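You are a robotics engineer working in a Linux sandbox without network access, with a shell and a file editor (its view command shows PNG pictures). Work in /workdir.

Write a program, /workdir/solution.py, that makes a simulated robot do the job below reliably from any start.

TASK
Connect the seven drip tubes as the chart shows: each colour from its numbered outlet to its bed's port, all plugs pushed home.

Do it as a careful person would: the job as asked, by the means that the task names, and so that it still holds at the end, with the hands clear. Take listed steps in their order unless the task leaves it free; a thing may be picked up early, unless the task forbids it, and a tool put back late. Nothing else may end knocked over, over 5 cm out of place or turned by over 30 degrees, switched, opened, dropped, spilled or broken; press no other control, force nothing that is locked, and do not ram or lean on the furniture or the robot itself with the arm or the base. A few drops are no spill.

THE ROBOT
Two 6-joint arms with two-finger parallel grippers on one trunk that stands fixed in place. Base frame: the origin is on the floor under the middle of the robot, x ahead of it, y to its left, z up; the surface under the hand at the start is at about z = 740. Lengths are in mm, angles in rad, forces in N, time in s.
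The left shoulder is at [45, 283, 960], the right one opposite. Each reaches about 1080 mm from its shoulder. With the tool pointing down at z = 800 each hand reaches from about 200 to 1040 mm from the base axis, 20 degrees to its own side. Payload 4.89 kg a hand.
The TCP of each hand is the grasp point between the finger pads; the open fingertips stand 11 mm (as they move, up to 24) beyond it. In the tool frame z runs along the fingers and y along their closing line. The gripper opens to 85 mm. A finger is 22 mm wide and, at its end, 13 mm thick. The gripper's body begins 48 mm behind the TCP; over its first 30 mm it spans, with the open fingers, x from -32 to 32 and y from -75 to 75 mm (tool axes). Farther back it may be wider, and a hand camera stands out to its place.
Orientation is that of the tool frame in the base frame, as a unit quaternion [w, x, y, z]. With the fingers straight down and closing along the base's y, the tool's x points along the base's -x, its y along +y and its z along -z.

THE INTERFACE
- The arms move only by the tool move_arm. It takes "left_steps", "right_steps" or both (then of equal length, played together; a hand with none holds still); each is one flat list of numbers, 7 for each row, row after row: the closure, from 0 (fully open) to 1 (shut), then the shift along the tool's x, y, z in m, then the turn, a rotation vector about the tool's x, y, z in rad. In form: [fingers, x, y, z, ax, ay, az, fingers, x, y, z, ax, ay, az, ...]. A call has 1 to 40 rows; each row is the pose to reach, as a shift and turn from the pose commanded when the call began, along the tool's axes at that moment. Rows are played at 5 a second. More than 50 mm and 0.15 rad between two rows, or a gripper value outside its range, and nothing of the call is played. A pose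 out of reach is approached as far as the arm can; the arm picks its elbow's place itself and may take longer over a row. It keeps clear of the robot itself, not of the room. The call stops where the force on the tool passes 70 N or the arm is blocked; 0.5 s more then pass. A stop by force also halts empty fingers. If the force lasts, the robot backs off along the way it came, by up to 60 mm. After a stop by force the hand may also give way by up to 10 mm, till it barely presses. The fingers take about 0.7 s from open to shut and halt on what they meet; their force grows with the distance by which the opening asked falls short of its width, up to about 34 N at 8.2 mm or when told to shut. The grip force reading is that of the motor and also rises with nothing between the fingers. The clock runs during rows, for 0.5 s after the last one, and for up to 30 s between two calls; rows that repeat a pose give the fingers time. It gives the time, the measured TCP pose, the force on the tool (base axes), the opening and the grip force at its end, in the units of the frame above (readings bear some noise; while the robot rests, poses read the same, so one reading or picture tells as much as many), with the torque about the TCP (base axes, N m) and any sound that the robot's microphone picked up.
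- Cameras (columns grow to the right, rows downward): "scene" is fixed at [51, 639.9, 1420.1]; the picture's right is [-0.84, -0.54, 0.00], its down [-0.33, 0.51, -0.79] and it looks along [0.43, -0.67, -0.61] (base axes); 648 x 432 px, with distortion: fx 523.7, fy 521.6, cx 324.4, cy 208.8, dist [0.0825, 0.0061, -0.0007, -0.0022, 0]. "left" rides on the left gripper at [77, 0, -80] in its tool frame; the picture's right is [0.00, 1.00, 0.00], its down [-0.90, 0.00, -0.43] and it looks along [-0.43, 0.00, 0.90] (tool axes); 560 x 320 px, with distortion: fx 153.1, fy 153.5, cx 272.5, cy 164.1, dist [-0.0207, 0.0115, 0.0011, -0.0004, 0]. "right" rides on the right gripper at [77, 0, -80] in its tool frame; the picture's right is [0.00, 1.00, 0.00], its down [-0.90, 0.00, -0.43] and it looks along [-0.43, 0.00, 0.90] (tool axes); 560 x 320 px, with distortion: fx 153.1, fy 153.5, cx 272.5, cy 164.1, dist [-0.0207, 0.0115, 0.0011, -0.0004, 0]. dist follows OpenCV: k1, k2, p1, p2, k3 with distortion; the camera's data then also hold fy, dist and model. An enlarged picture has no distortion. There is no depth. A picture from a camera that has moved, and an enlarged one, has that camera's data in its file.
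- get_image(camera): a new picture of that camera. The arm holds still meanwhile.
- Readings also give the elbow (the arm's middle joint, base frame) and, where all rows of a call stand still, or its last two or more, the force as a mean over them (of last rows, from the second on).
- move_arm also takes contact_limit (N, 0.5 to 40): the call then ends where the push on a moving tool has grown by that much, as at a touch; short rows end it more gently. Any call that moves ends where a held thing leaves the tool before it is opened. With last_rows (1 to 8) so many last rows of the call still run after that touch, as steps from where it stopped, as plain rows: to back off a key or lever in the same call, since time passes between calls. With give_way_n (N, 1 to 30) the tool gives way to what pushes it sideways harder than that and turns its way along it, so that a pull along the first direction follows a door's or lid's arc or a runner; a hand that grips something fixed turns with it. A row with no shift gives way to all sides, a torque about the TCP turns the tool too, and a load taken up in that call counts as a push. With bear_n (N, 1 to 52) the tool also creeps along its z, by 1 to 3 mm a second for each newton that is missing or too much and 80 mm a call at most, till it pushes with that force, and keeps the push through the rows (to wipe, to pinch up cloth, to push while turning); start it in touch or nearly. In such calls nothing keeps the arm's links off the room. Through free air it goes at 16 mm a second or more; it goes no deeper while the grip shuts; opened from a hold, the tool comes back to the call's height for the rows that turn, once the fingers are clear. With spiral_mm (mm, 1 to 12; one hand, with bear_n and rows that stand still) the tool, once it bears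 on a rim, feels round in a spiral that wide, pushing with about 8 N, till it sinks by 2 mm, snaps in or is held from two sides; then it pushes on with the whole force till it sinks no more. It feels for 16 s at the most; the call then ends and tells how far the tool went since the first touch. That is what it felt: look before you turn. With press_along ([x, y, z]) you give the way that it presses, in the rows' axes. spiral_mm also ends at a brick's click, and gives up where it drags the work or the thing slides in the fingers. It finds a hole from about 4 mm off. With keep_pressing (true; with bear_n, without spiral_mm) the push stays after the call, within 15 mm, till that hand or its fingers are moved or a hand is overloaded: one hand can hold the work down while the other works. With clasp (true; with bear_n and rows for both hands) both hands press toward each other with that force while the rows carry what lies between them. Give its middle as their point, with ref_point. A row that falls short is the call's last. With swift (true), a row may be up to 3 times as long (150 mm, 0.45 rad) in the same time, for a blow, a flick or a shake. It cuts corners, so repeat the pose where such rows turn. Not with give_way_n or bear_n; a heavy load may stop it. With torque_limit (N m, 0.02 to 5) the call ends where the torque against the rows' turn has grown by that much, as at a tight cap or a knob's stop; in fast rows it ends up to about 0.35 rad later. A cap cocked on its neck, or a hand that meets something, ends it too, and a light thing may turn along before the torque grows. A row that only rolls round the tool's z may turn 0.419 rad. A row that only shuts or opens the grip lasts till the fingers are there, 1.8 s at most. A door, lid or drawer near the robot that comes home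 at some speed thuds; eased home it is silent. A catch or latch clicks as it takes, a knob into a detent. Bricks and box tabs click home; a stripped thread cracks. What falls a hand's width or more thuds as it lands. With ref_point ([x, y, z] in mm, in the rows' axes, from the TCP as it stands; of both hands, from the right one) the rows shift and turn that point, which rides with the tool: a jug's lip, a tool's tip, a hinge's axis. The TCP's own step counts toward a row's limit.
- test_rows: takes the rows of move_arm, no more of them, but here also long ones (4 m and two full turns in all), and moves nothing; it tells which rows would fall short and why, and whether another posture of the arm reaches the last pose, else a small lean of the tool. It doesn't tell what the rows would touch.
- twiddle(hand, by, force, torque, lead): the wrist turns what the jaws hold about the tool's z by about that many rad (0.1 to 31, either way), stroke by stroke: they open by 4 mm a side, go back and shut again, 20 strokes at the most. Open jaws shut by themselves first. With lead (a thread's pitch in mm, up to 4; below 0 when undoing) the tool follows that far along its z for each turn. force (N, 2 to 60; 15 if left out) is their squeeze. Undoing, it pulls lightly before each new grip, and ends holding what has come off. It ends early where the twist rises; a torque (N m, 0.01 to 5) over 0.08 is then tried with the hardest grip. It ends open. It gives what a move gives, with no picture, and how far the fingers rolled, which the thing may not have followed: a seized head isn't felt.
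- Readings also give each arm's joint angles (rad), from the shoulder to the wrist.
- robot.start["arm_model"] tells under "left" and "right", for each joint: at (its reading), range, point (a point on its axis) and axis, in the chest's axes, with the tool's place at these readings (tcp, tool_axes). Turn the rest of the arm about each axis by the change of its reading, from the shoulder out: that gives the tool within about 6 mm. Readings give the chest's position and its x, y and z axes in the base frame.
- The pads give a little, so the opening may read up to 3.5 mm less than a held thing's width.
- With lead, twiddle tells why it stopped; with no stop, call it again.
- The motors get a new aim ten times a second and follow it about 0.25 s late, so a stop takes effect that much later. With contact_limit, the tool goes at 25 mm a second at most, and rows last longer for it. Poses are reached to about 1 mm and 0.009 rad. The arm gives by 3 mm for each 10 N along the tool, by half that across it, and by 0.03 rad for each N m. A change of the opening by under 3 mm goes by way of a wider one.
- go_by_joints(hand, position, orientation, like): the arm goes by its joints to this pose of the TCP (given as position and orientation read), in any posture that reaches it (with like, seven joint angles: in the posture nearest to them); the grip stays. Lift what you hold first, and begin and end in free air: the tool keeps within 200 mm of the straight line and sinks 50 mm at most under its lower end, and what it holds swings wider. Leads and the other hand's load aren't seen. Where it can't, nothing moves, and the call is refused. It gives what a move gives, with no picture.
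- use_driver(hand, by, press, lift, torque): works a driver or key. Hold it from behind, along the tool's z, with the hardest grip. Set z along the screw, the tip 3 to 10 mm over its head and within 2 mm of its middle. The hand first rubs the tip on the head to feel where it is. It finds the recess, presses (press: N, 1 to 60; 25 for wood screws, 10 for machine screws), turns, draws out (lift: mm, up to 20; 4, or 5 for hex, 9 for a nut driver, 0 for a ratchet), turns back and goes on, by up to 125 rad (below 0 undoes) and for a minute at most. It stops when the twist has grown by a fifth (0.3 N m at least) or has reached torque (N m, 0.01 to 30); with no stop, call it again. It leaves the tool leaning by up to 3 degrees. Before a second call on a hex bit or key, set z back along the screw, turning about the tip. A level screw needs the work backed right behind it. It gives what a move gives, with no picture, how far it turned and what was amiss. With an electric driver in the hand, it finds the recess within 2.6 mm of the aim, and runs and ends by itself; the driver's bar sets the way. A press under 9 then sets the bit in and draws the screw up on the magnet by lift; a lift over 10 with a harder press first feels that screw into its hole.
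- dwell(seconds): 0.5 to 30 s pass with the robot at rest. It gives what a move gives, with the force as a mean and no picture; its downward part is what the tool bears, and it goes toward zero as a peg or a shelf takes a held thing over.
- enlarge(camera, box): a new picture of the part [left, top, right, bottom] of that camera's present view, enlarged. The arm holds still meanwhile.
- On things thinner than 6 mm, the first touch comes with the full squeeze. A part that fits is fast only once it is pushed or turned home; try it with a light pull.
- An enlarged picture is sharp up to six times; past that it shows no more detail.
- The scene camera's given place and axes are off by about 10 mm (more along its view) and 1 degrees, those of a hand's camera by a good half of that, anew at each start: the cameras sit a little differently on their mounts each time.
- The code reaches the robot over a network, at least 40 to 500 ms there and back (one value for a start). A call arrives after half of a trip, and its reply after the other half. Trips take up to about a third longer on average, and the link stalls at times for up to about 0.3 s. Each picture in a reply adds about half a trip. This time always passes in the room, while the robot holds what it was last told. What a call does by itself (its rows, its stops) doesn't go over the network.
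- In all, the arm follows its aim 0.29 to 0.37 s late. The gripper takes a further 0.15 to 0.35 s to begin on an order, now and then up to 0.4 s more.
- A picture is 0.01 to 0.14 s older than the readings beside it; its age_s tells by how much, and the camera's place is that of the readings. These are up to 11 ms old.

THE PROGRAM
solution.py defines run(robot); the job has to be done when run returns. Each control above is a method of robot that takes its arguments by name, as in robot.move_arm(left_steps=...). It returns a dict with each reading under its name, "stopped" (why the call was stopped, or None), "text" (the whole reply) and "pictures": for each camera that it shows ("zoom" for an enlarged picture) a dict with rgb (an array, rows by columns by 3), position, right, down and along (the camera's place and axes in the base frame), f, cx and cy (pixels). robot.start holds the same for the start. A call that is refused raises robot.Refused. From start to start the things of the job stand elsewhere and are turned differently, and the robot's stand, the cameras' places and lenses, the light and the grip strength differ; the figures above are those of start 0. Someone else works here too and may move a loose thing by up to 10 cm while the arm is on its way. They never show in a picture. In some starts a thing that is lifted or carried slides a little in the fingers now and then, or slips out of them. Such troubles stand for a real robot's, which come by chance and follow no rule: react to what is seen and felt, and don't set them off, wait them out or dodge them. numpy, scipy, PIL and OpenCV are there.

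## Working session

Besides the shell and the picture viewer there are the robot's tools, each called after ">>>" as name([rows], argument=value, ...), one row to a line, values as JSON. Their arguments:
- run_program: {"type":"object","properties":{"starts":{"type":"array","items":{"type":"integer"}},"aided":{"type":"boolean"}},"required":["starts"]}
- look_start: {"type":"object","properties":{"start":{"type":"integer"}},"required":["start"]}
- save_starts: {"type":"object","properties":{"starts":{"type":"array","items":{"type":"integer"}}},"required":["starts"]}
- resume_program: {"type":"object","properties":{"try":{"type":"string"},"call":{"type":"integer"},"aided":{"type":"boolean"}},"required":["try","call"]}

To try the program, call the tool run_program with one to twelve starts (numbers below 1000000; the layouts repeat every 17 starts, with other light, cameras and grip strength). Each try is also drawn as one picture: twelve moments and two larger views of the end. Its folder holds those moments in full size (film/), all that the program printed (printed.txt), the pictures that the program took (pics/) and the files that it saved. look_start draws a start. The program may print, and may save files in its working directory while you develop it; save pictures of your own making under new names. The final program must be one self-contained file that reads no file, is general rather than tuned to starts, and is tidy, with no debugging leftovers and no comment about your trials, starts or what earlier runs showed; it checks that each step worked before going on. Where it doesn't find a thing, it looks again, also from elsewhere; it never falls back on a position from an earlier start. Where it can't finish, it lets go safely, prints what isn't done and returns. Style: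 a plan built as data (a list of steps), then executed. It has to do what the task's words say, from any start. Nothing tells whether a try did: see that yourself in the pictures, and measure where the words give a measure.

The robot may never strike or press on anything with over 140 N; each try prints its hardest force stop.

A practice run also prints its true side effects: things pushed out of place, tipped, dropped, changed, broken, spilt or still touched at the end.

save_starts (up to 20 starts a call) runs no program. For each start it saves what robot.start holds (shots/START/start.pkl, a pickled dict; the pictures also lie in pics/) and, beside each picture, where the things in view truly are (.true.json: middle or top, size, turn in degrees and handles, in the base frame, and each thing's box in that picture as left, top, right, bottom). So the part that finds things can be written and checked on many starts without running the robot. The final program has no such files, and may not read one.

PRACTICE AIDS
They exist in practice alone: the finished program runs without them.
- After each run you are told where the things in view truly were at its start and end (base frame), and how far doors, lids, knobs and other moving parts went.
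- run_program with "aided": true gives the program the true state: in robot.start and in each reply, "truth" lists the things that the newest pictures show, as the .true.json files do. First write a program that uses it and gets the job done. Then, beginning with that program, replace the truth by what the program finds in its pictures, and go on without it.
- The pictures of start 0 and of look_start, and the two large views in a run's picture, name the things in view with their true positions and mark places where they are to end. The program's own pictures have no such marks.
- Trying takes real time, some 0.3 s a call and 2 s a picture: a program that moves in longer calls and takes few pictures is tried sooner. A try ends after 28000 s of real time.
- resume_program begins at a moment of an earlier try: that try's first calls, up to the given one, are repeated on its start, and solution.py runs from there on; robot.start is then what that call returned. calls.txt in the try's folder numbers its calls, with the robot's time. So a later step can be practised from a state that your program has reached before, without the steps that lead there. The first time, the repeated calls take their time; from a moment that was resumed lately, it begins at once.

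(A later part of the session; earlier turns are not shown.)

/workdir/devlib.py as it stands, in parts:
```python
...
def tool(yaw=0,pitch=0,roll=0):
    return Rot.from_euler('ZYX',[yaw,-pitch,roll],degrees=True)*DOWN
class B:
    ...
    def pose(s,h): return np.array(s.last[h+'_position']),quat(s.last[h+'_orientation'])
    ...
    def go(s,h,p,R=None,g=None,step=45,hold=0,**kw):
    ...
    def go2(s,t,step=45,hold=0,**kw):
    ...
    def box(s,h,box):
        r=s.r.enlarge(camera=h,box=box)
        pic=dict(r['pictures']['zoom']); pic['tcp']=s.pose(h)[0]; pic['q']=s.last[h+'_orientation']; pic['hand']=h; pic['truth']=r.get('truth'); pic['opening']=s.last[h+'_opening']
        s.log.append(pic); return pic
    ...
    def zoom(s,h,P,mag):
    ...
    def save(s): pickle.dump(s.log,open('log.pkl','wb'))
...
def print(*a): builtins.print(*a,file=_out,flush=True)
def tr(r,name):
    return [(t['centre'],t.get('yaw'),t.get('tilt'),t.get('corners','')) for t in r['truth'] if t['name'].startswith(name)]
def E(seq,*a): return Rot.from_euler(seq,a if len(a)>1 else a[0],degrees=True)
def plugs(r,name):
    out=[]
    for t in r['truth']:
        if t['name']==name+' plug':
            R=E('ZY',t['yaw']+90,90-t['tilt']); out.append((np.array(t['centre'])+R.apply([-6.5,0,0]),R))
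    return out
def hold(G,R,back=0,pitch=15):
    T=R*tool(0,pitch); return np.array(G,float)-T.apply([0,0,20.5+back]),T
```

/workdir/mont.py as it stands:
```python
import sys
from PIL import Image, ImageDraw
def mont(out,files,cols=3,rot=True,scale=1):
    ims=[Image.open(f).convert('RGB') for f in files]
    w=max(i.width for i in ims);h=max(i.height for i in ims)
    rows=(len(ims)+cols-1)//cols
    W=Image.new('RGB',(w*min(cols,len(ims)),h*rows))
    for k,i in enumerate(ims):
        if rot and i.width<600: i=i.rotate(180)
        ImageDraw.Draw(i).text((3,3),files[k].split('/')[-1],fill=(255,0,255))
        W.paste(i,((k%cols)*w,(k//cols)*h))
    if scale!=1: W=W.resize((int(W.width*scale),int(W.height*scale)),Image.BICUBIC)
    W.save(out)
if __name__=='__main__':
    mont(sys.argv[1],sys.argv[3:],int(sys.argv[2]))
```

View /workdir/v/a.png

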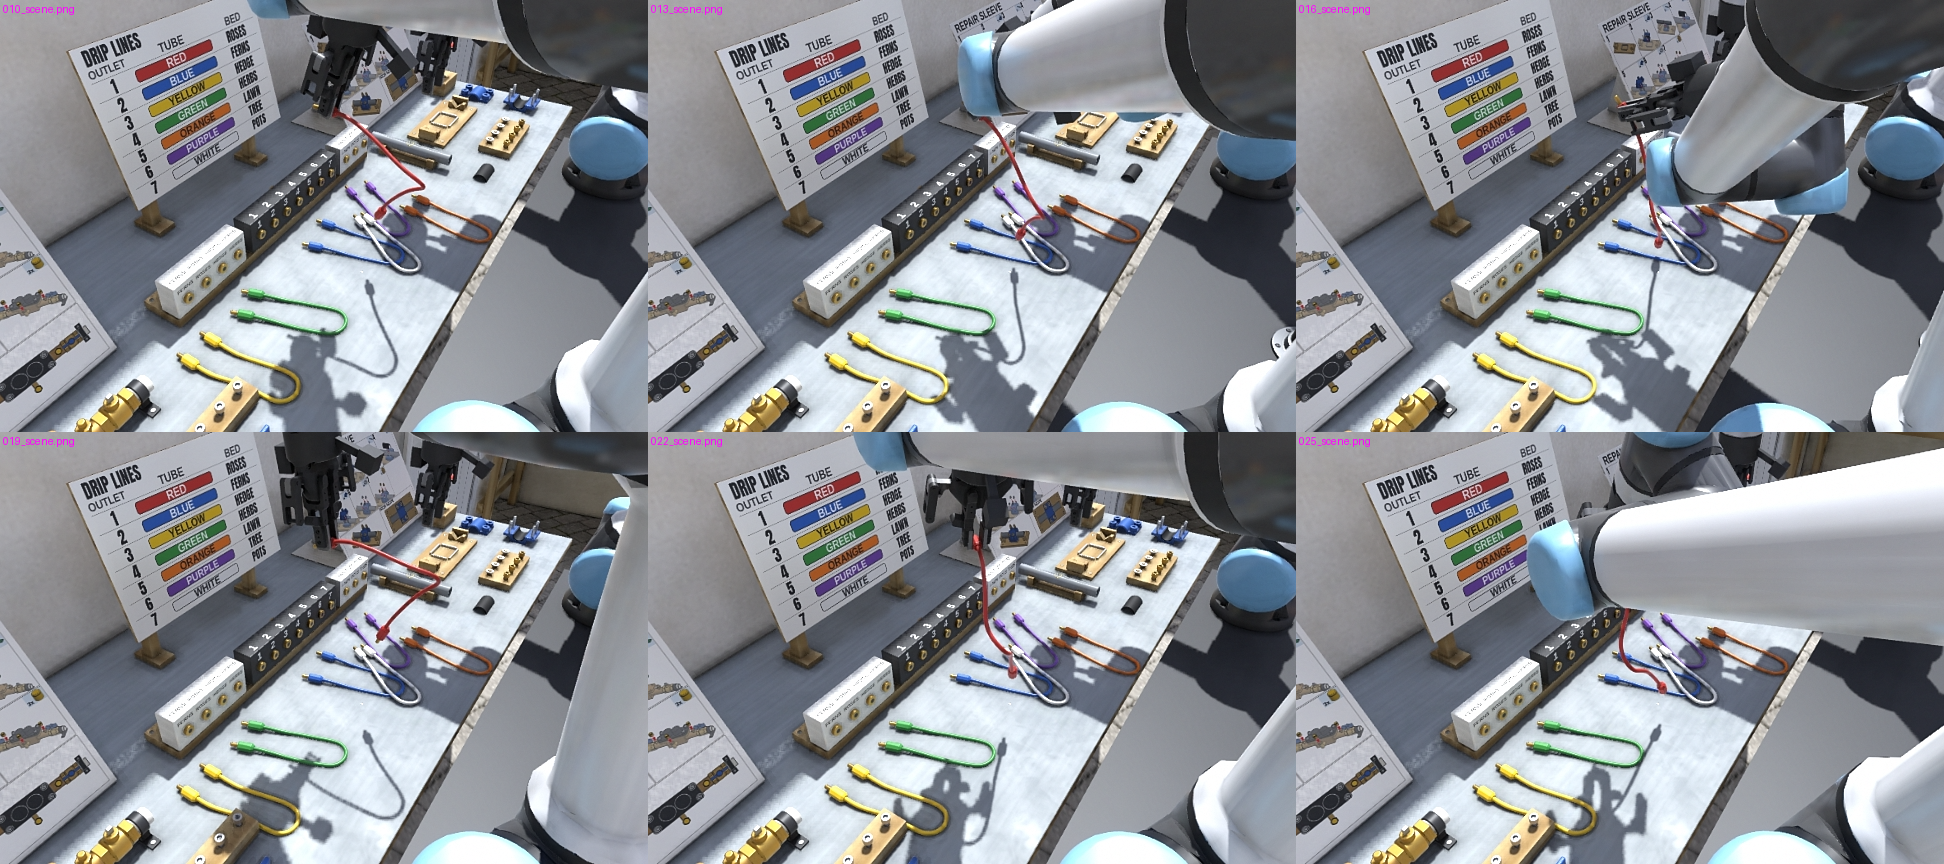

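```bash
cd /workdir; cat devlib.py > solution.py; cat >> solution.py <<'E'
def run(robot):
    b=B(robot); h='right'; b.g={'left':1,'right':.5}
    def truth(tag):
        r=robot.get_image(camera='scene'); print(tag,r.get('clock'),tr(r,'red')[1:]); return r
    for i in range(4):
        robot.dwell(seconds=.7); r=truth('dwell')
    G,R=plugs(r,'red')[0]
    b.go(h,*hold(G,R*E('x',40),110),step=30,hold=1); b.zoom(h,G,3); truth('a')
    b.go(h,*hold(G,R*E('x',-25),110),step=30,hold=1); b.zoom(h,G,3); r=truth('b')
    G,R=plugs(r,'red')[0]
    b.go(h,*hold(G,R,40),step=30,hold=1); b.zoom(h,G,4); b.zoom('left',G,6)
    b.go(h,*hold(G,R,0),step=15,hold=1); b.zoom(h,G,4)
    b.go(h,b.pose(h)[0],g=1,hold=4); b.zoom(h,G,4); truth('held')
    I=E('z',0)
    b.go2({'left':hold([440,234.8,860],I),'right':hold([440,30,860],I)},step=20,hold=1); truth('side')
    b.go2({'left':hold([500,234.8,790],I),'right':hold([470,30,830],I)},step=20,hold=1); truth('pre')
    b.zoom('left',[515,234.8,790],5); b.zoom('right',[515,234.8,790],6); b.zoom('right',[485,30,830],5); b.zoom('left',[485,30,830],6)
    b.box('left',[0,0,560,320])
    b.save()
E
```

```text
(no output)
```

>>> resume_program(try="009_start0", call=26, aided=true)

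```text
start 0: the program ran to its end; ended at 69 s after 31 calls; force stops 0; side effects: dt red tube a is still touched; dt red tube b is still touched; picture: runs/010_start0/film.png
truly, at the start (base frame, mm): red drip tube middle [416.0, 104.0, 744.0]; red plug middle [517.0, 88.0, 747.0], turned -85.0 degrees; red plug middle [513.0, 136.0, 747.0], turned -85.0 degrees; blue drip tube middle [385.0, -27.0, 744.0]; blue plug middle [489.0, -44.0, 747.0], turned -85.0 degrees; blue plug middle [474.0, 27.0, 747.0], turned -74.0 degrees; yellow drip tube middle [390.0, 308.0, 744.0]; yellow plug middle [488.0, 294.0, 747.0], turned -91.0 degrees; yellow plug middle [489.0, 342.0, 747.0], turned -91.0 degrees; green drip tube middle [391.0, 175.0, 744.0]; green plug middle [493.0, 184.0, 747.0], turned -71.0 degrees; green plug middle [478.0, 229.0, 747.0], turned -72.0 degrees; orange drip tube middle [268.0, -189.0, 744.0]; orange plug middle [369.0, -176.0, 747.0], turned -96.0 degrees; orange plug middle [364.0, -223.0, 747.0], turned -96.0 degrees; purple drip tube middle [405.0, -137.0, 744.0]
truly, at the end (base frame, mm): red drip tube middle [408.0, 136.0, 806.0]; red plug middle [479.0, 31.0, 824.0], turned -88.0 degrees; red plug middle [505.0, 235.0, 789.0], turned -90.0 degrees; blue drip tube middle [385.0, -27.0, 744.0]; blue plug middle [489.0, -44.0, 747.0], turned -85.0 degrees; blue plug middle [474.0, 27.0, 747.0], turned -74.0 degrees; yellow drip tube middle [390.0, 308.0, 744.0]; yellow plug middle [488.0, 294.0, 747.0], turned -91.0 degrees; yellow plug middle [489.0, 342.0, 747.0], turned -91.0 degrees; green drip tube middle [391.0, 175.0, 744.0]; green plug middle [493.0, 184.0, 747.0], turned -71.0 degrees; green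 plug middle [478.0, 229.0, 747.0], turned -72.0 degrees; orange drip tube middle [268.0, -189.0, 744.0]; orange plug middle [369.0, -176.0, 747.0], turned -96.0 degrees; orange plug middle [364.0, -223.0, 747.0], turned -96.0 degrees; purple drip tube middle [405.0, -137.0, 744.0]
```

```bash
cd /workdir; cut -c1-160 runs/010_start0/out.txt | sed 's/\.0\b//g';  cat runs/010_start0/calls.txt | tail -1; python3 mont.py v/a.png 3 $(ls runs/010_start0/pics/*zoom.png | tail -11) $(ls runs/010_start0/pics/*scene.png | tail -1)
```

```text
dwell None [([352, 12, 850], -164, 27, ''), ([426, 60, 1061], -90, 90, '')]
dwell None [([352, 12, 850], -164, 27, ''), ([426, 60, 1061], -90, 90, '')]
dwell None [([352, 12, 850], -164, 27, ''), ([426, 60, 1061], -90, 90, '')]
dwell None [([352, 12, 850], -164, 27, ''), ([426, 60, 1061], -90, 90, '')]
go 46 None [318.3, -129.6, 941.7] [-65.4  35.3  29. ] F [0.6, -0.6, -0.3] M [0, 0.03, 0.01] open 42.3 0 []
a None [([352, 12, 850], -164, 27, ''), ([426, 60, 1061], -90, 90, '')]
go 49.5 None [425.5, -51.3, 936.8] [-63.7  49.1 -16.4] F [-0.6, 0.1, 1.2] M [-0.01, -0.04, -0.06] open 42.3 0.1 []
b None [([351, 9, 850], -165, 27, ''), ([426, 60, 1061], -90, 90, '')]
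go 52.4 None [361.6, -33.1, 898.3] [-75.4  47.7  -0.3] F [-0.5, 0.3, 0.3] M [0.01, 0.04, 0.02] open 42.3 0 []
go 55.1 None [354.7, -3.7, 869.5] [-74.9  48.2   0.2] F [-0.3, -0.2, 0.7] M [-0.02, 0, 0.03] open 42.3 0.1 []
go 58.2 None [354.7, -3.8, 869.4] [-74.9  48.2   0.2] F [-0.4, 0.1, 0.5] M [0.01, 0.02, 0.01] open 14.9 34.1 []
held None [([351, 12, 845], -164, 15, ''), ([426, 60, 1061], -90, 90, '')]
go2 left 63.1 None [436.3, 234.4, 880] [ -0.4 -15.1   0.5] F [-0.9, -0.1, -0.4] M [-0.02, 0.03, 0.07] open 14.5 34.1 []
go2 right 63.1 None [435.2, 30.4, 879.5] [ -0.1 -14.8   0.1] F [0.2, 1, 0.2] M [0.03, -0.03, -0.05] open 14.1 33.5 []
side None [([450, 31, 854], -89, 77, ''), ([447, 234, 861], -90, 90, '')]
go2 left 65.8 None [493.7, 235.1, 808.7] [ -0.1 -14.9  -0.3] F [-0.2, -0.3, -0.7] M [-0.03, 0.02, 0.05] open 14.5 33.7 []
go2 right 65.8 None [464.7, 30.3, 848.9] [  0.4 -15.1  -0.3] F [0.5, 0.9, -0.4] M [0.03, -0.01, -0.03] open 14.1 34.2 []
pre None [([479, 31, 824], -88, 77, ''), ([505, 235, 789], -90, 90, '')]
57 68.4 s enlarge
```

View /workdir/v/a.png

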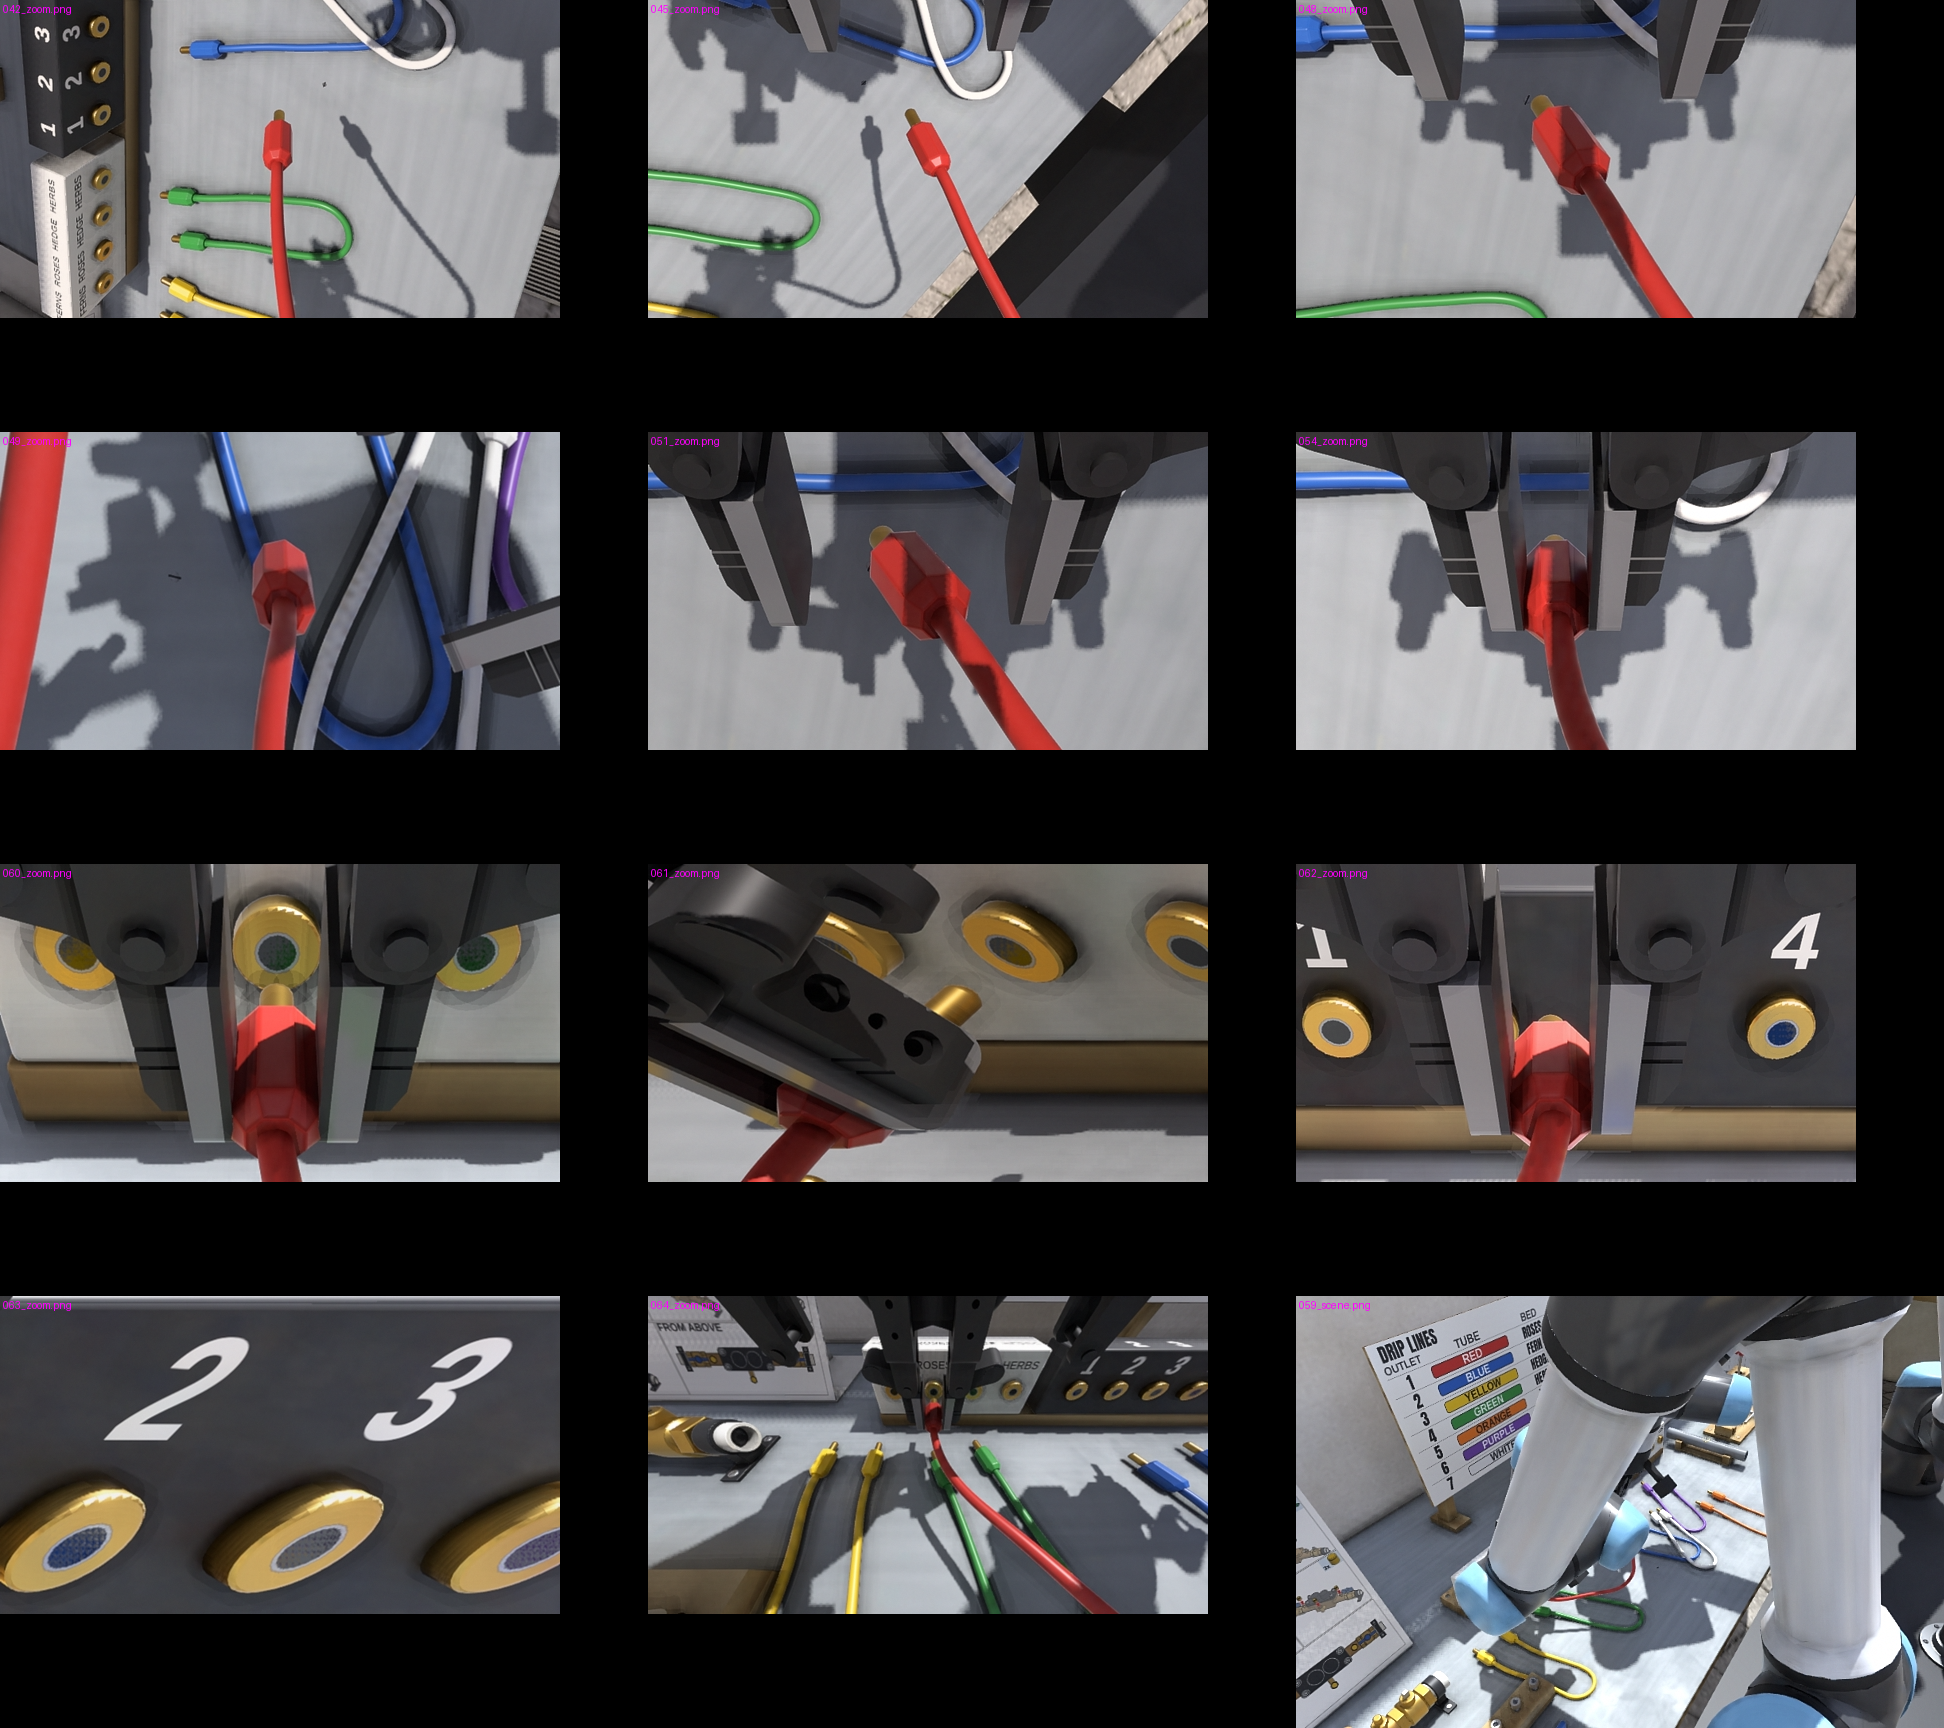

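```bash
cd /workdir; cat devlib.py > solution.py; cat >> solution.py <<'E'
def run(robot):
    b=B(robot); h='left'; b.g={'left':1,'right':1}
    T=tool(0,15)
    def rel(d,R=None,n=1,hold=1,**kw):
        w=(R or Rot.identity()).as_rotvec(); d=T.inv().apply(d)/1000
        rows=[x for i in list(range(1,n+1))+[n]*hold for x in (1,*(d*i/n),*(w*i/n))]
        b.last=robot.move_arm(left_steps=[float(x) for x in rows],**kw)
    def st(tag):
        l=b.last; print(tag,(l['stopped'] or '')[:20],l['left_position'],l['left_ft_force'],l['left_moment'],l['left_opening'],[x[:200] for x in l['text'].split('\n') if not x.startswith(('left','right','chest','clock','stopped'))])
    rel([7,0,1]); st('home'); p0=np.array(b.last['left_position'])
    for off in ([0,0,0],[0,1.5,0],[0,2.5,0],[0,3.5,0],[0,0,1.5],[0,0,-1.5],[0,0,2.5],[0,0,-2.5]):
        rel(off); rel([12,0,0],n=4); st(f'{off} +12'); rel([11,0,0],n=4,hold=2); st('   +23'); print(tr(robot.get_image(camera='scene'),'red')[2])
        rel([-23,0,0],n=4); st('   out'); rel(-np.array(off))
    print(tr(robot.get_image(camera='scene'),'red')[1:])
    for a in (4,8,-4,-8):
        rel([0,0,0],E('y',a),ref_point=list(T.inv().apply([27.5,0,0])+[0,0,20.5])); T0=T; T=T*E('y',a)
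        rel([12,0,0],n=4); st(f'pitch {a} +12'); rel([11,0,0],n=4,hold=2); st('   +23'); print(tr(robot.get_image(camera='scene'),'red')[2])
        rel([-23,0,0],n=4); st('   out'); rel([0,0,0],E('y',-a),ref_point=list(T0.inv().apply([27.5,0,0])+[0,0,20.5])); T=T0
        print(tr(robot.get_image(camera='scene'),'red')[2])
    b.save()
E
```

```text
(no output)
```

>>> resume_program(try="010_start0", call=57, aided=true)

```text
start 0: the program ran to its end; ended at 185 s after 78 calls; force stops 0; side effects: dt red tube a is still touched; dt red tube b is still touched; picture: runs/011_start0/film.png
truly, at the start (base frame, mm): red drip tube middle [416.0, 104.0, 744.0]; red plug middle [517.0, 88.0, 747.0], turned -85.0 degrees; red plug middle [513.0, 136.0, 747.0], turned -85.0 degrees; blue drip tube middle [385.0, -27.0, 744.0]; blue plug middle [489.0, -44.0, 747.0], turned -85.0 degrees; blue plug middle [474.0, 27.0, 747.0], turned -74.0 degrees; yellow drip tube middle [390.0, 308.0, 744.0]; yellow plug middle [488.0, 294.0, 747.0], turned -91.0 degrees; yellow plug middle [489.0, 342.0, 747.0], turned -91.0 degrees; green drip tube middle [391.0, 175.0, 744.0]; green plug middle [493.0, 184.0, 747.0], turned -71.0 degrees; green plug middle [478.0, 229.0, 747.0], turned -72.0 degrees; orange drip tube middle [268.0, -189.0, 744.0]; orange plug middle [369.0, -176.0, 747.0], turned -96.0 degrees; orange plug middle [364.0, -223.0, 747.0], turned -96.0 degrees; purple drip tube middle [405.0, -137.0, 744.0]
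truly, at the end (base frame, mm): red drip tube middle [412.0, 136.0, 797.0]; red plug middle [480.0, 31.0, 823.0], turned -90.0 degrees; red plug middle [507.0, 235.0, 794.0], turned -90.0 degrees; blue drip tube middle [385.0, -27.0, 744.0]; blue plug middle [489.0, -44.0, 747.0], turned -85.0 degrees; blue plug middle [474.0, 27.0, 747.0], turned -74.0 degrees; yellow drip tube middle [390.0, 308.0, 744.0]; yellow plug middle [488.0, 294.0, 747.0], turned -91.0 degrees; yellow plug middle [489.0, 342.0, 747.0], turned -91.0 degrees; green drip tube middle [391.0, 175.0, 744.0]; green plug middle [493.0, 184.0, 747.0], turned -71.0 degrees; green plug middle [478.0, 229.0, 747.0], turned -72.0 degrees; orange drip tube middle [268.0, -189.0, 744.0]; orange plug middle [369.0, -176.0, 747.0], turned -96.0 degrees; orange plug middle [364.0, -223.0, 747.0], turned -96.0 degrees; purple drip tube middle [405.0, -137.0, 744.0]
```

```bash
cd /workdir; cut -c1-200 runs/011_start0/out.txt | sed 's/\.0\b//g'
```

```text
home  [500.4, 235.1, 810] [-0.2, 0.1, 0.4] [0.03, 0.04, 0.03] 14.3 []
[0, 0, 0] +12  [511.8, 235.4, 809.4] [-2.4, -2.3, -1.8] [-0.04, 0.11, -0.02] 14.3 []
   +23  [521.1, 235.4, 809.4] [-9, -3.7, -0.4] [-0.09, 0.19, -0.06] 14.3 []
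([532, 235, 790], -90, 90, '')
   out  [501.1, 235.3, 810.8] [-0.2, -0.9, -0.2] [-0.02, 0.03, 0.01] 14.3 []
[0, 1.5, 0] +12  [508.7, 237.4, 809.8] [-11.4, 0.2, 1.2] [0, 0.19, 0.03] 14.3 []
   +23  [510.7, 237.2, 808.6] [-37.8, -0.8, 3.9] [0, 0.64, 0.11] 14.3 []
([530, 235, 790], -90, 91, '')
   out  [500.8, 237.1, 811.1] [-0.9, -0.6, 0.1] [-0.02, 0.01, 0.03] 14.3 []
[0, 2.5, 0] +12  [509.8, 238, 811.1] [-8.2, -2.8, 0.4] [-0.03, 0.09, 0.02] 14.3 []
   +23  [511.1, 237.5, 809.6] [-36.2, 0.7, 4.9] [0.01, 0.51, 0.08] 14.3 []
([520, 238, 791], -90, 92, '')
   out  [500.2, 237.9, 810.1] [-0.5, -0.2, 0] [0, 0.02, 0] 14.3 []
[0, 3.5, 0] +12  [510.2, 239, 810] [-7, 1.5, 1.3] [0.07, 0.15, 0.07] 14.3 []
   +23  [511.6, 238.8, 809.2] [-35.8, 0.7, 5.4] [0.03, 0.52, 0.13] 14.3 []
([520, 239, 790], -89, 93, '')
   out  [501.1, 239.6, 810] [-0.7, 0.2, -0.4] [-0.02, 0.02, 0.03] 14.3 []
[0, 0, 1.5] +12  [510.8, 235.9, 812.1] [-5.5, 1.1, 0.9] [0.04, 0.1, 0.07] 14.3 []
   +23  [512, 235.7, 811.2] [-33.9, -0.4, 4.5] [-0.01, 0.43, 0.04] 14.3 []
([520, 236, 792], -90, 95, '')
   out  [501, 236, 813.3] [-1.1, -0.1, -0.8] [-0.03, 0.05, 0.02] 14.3 []
[0, 0, -1.5] +12  [511.4, 236.1, 808.6] [-3.8, 0.6, 0.5] [-0.03, 0.06, 0.04] 14.3 []
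   +23  [518.8, 235.2, 806.7] [-9.8, -5, -4.3] [-0.12, 0.33, -0.12] 14.3 []
([527, 235, 788], -90, 96, '')
   out  [500, 234.9, 808.6] [-0.2, 0.1, -0.3] [-0.04, 0.06, 0.05] 14.3 []
[0, 0, 2.5] +12  [511.3, 235.3, 812.7] [-3, -0.3, 0.3] [0.02, 0.04, 0.04] 14.3 []
   +23  [511.9, 235.1, 812.4] [-33.8, -0.8, 4.9] [-0.01, 0.42, -0.02] 14.3 []
([520, 235, 794], -90, 95, '')
   out  [500.4, 236.4, 813.6] [-0.5, -1, 0.8] [-0.04, 0.05, 0.03] 14.3 []
[0, 0, -2.5] +12  [511.7, 235.1, 808.2] [-3.1, 0, -0.2] [-0.01, 0.1, 0.06] 14.3 []
   +23  [519.1, 235, 806.7] [-11.3, -0.8, -2.1] [-0.04, 0.36, -0.03] 14.3 []
([527, 235, 788], -90, 96, '')
   out  [500, 234.9, 808.8] [-0.1, -0.3, 0.1] [-0.04, 0.04, 0.06] 14.3 []
[([480, 31, 823], -89, 75, ''), ([508, 235, 792], -90, 97, '')]
pitch 4 +12  [512.4, 235.8, 812.4] [-3.8, -1.1, 0.2] [-0.03, 0.04, -0.01] 14.3 []
   +23  [514.5, 235.7, 810.1] [-28.5, -1.4, -0.3] [-0.03, 0.44, 0.04] 15 []
([520, 236, 792], -90, 96, '')
   out  [501.4, 235.5, 813.4] [0.2, -0.1, -0.2] [-0.01, -0.01, 0.08] 14.5 []
([508, 235, 793], -90, 102, '')
pitch 8 +12  [513.9, 235.5, 815.1] [0, -0.2, 0.8] [-0.02, -0.02, 0.05] 14.5 []
   +23  [515.9, 235.5, 814] [-29.6, -0.8, 1.9] [-0.05, 0.5, 0.01] 14.5 []
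([520, 235, 795], -90, 94, '')
   out  [502.9, 235.2, 814.5] [0.2, -0.5, -0.4] [-0.04, 0.02, 0.05] 14.5 []
([507, 236, 793], -90, 104, '')
pitch -4 +12  [511, 235.4, 809.2] [-0.5, -0.6, 0.3] [-0.03, 0.03, 0.01] 14.5 []
   +23  [512.9, 235.2, 807.5] [-26.6, 0.6, 0.2] [0.01, 0.36, 0.06] 14.5 []
([520, 235, 790], -90, 107, '')
   out  [498.7, 235.5, 808.9] [0.3, -0.5, 0.1] [-0.02, 0.01, 0.04] 14.5 []
([507, 235, 793], -90, 105, '')
pitch -8 +12  [509.7, 236.6, 806.8] [-0.4, 0.4, 0] [-0.06, 0, 0.04] 14.5 []
   +23  [512.6, 235.5, 804.8] [-25.4, -0.2, -1] [-0.06, 0.27, 0.04] 14.5 []
([521, 236, 789], -91, 113, '')
   out  [498.3, 235.3, 807.7] [-0.6, 0.2, 0.5] [-0.04, 0.02, 0.01] 14.5 []
([507, 235, 794], -90, 107, '')
```

```bash
cd /workdir; cat devlib.py > solution.py; cat >> solution.py <<'E'
def run(robot):
    b=B(robot); h='left'; b.g={'left':1,'right':1}
    T=tool(0,15)
    def rel(d,R=None,n=1,hold=1,**kw):
        w=(R or Rot.identity()).as_rotvec(); d=T.inv().apply(d)/1000
        rows=[x for i in list(range(1,n+1))+[n]*hold for x in (1,*(d*i/n),*(w*i/n))]
        b.last=robot.move_arm(left_steps=[float(x) for x in rows],**kw)
    def st(tag):
        l=b.last; print(tag,l['clock'],(l['stopped'] or '')[:200],l['left_position'],l['left_ft_force'],l['left_moment'],l['left_opening'],[x[:300] for x in l['text'].split('\n') if not x.startswith(('left_','right','chest','clock','stopped','left joints'))])
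    rel([7,0,1]); st('home'); p0=np.array(b.last['left_position'])
    for off in ([0,0,0],[0,2,0],[0,0,2],[0,-2.5,-2.5],[0,0,0]):
        rel(p0+off+[6,0,0]-b.pose(h)[0]); st(f'{off}')
        rel([0,0,0],hold=2,bear_n=18,spiral_mm=5,press_along=list(T.inv().apply([1,0,0]))); st('   spiral'); print(tr(robot.get_image(camera='scene'),'red')[2])
        rel([-20,0,0],n=4); st('   out'); print(tr(robot.get_image(camera='scene'),'red')[2])
    b.save()
E
```

```text
(no output)
```

>>> resume_program(try="010_start0", call=57, aided=true)

```text
start 0: the program ran to its end; ended at 128 s after 26 calls; force stops 0; side effects: dt red tube a is still touched; dt red tube b is still touched; picture: runs/012_start0/film.png
truly, at the start (base frame, mm): red drip tube middle [416.0, 104.0, 744.0]; red plug middle [517.0, 88.0, 747.0], turned -85.0 degrees; red plug middle [513.0, 136.0, 747.0], turned -85.0 degrees; blue drip tube middle [385.0, -27.0, 744.0]; blue plug middle [489.0, -44.0, 747.0], turned -85.0 degrees; blue plug middle [474.0, 27.0, 747.0], turned -74.0 degrees; yellow drip tube middle [390.0, 308.0, 744.0]; yellow plug middle [488.0, 294.0, 747.0], turned -91.0 degrees; yellow plug middle [489.0, 342.0, 747.0], turned -91.0 degrees; green drip tube middle [391.0, 175.0, 744.0]; green plug middle [493.0, 184.0, 747.0], turned -71.0 degrees; green plug middle [478.0, 229.0, 747.0], turned -72.0 degrees; orange drip tube middle [268.0, -189.0, 744.0]; orange plug middle [369.0, -176.0, 747.0], turned -96.0 degrees; orange plug middle [364.0, -223.0, 747.0], turned -96.0 degrees; purple drip tube middle [405.0, -137.0, 744.0]
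truly, at the end (base frame, mm): red drip tube middle [411.0, 137.0, 820.0]; red plug middle [479.0, 31.0, 823.0], turned -89.0 degrees; red plug middle [509.0, 234.0, 786.0], turned -88.0 degrees; blue drip tube middle [385.0, -27.0, 744.0]; blue plug middle [489.0, -44.0, 747.0], turned -85.0 degrees; blue plug middle [474.0, 27.0, 747.0], turned -74.0 degrees; yellow drip tube middle [390.0, 308.0, 744.0]; yellow plug middle [488.0, 294.0, 747.0], turned -91.0 degrees; yellow plug middle [489.0, 342.0, 747.0], turned -91.0 degrees; green drip tube middle [391.0, 175.0, 744.0]; green plug middle [493.0, 184.0, 747.0], turned -71.0 degrees; green plug middle [478.0, 229.0, 747.0], turned -72.0 degrees; orange drip tube middle [268.0, -189.0, 744.0]; orange plug middle [369.0, -176.0, 747.0], turned -96.0 degrees; orange plug middle [364.0, -223.0, 747.0], turned -96.0 degrees; purple drip tube middle [405.0, -137.0, 744.0]
```

```bash
cd /workdir; cut -c1-420 runs/012_start0/out.txt | sed 's/\.0\b//g'
```

```text
home 69.7  [500.5, 235.1, 810.3] [-0.3, -1.1, -1] [-0.01, 0.02, -0.01] 14.5 []
[0, 0, 0] 71.1  [506.5, 235, 810.3] [0.1, 0.2, 0.8] [0, 0.04, 0] 14.5 []
   spiral 75.8 stopped in row 3 (left hand): it sank and bears again, or is held from two sides; the commanded pose is now the measured one [523.1, 235, 810.3] [-1.7, -0.2, 0] [-0.03, -0.03, 0.02] 14.5 ['the left tool went since the first touch: [9.7, -0.2, 0.8]', 'heard: snap']
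([533, 235, 791], -90, 88, '')
   out 78.2  [503.7, 234.9, 810.4] [-0.4, -0.1, 0.3] [-0.03, -0.01, 0.03] 14.5 ['heard: pop']
([514, 235, 791], -90, 88, '')
[0, 2, 0] 80.1  [506.3, 237.4, 810.4] [-0.6, -0.3, 0.6] [0, 0.02, 0.03] 14.5 []
   spiral 86.4 stopped in row 3 (left hand): it sank and bears again, or is held from two sides; the commanded pose is now the measured one [520.1, 235.4, 811.6] [-1.5, 0, 0.8] [0.06, -0.08, 0.01] 14.5 ['the left tool went since the first touch: [9.5, -0.8, 1.7]']
([529, 235, 792], -90, 84, '')
   out 88.8  [501.3, 235.1, 814] [-0.6, 0.3, 0.1] [0, -0.01, 0.04] 14.5 []
([510, 235, 794], -90, 84, '')
[0, 0, 2] 90.7  [505.6, 235.6, 812] [0.1, -0.1, -0.2] [0.03, 0, 0.02] 14.5 []
   spiral 100.8 stopped in row 3 (left hand): it sank and bears again, or is held from two sides; the commanded pose is now the measured one [520.3, 234.8, 813.3] [-1.6, 1.2, -0.4] [0.01, -0.11, 0.02] 14.5 ['the left tool went since the first touch: [5.1, -0.7, 1.1]']
([528, 235, 793], -89, 81, '')
   out 103.3  [499.9, 234.7, 816.9] [0.6, -0.2, 0.2] [0.01, 0, 0.01] 14.5 []
([508, 234, 796], -89, 81, '')
[0, -2.5, -2.5] 105.2  [504.8, 233, 806.6] [0.1, -0.2, -1.3] [0, 0.02, 0.04] 14.5 []
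   spiral 113 stopped in row 3 (left hand): it sank and bears again, or is held from two sides; the commanded pose is now the measured one [519.6, 232.6, 800.3] [-2.5, 0.3, -0.9] [-0.02, 0.06, 0.05] 14.5 ['the left tool went since the first touch: [7.6, -0.4, -4.8]']
([526, 233, 779], -88, 76, '')
   out 115.5  [501.3, 232.7, 805.5] [-0.7, -1.5, -0.7] [0.01, -0.02, 0.05] 14.5 []
([507, 232, 784], -88, 77, '')
[0, 0, 0] 117.3  [507.1, 234.6, 808] [0, 0, 0.1] [-0.03, -0.03, 0.06] 14.5 []
   spiral 124.5 stopped in row 3 (left hand): it sank and bears again, or is held from two sides; the commanded pose is now the measured one [522.7, 234.8, 800.4] [-2.5, -1.2, 0.6] [0.02, 0.02, 0.04] 14.5 ['the left tool went since the first touch: [8.9, -0.1, -5.5]']
([526, 235, 778], -88, 69, '')
   out 127  [504.9, 233.9, 807.7] [-0.6, -1.2, -0.6] [0.03, 0.03, -0.01] 14.5 []
([509, 234, 786], -88, 70, '')
```

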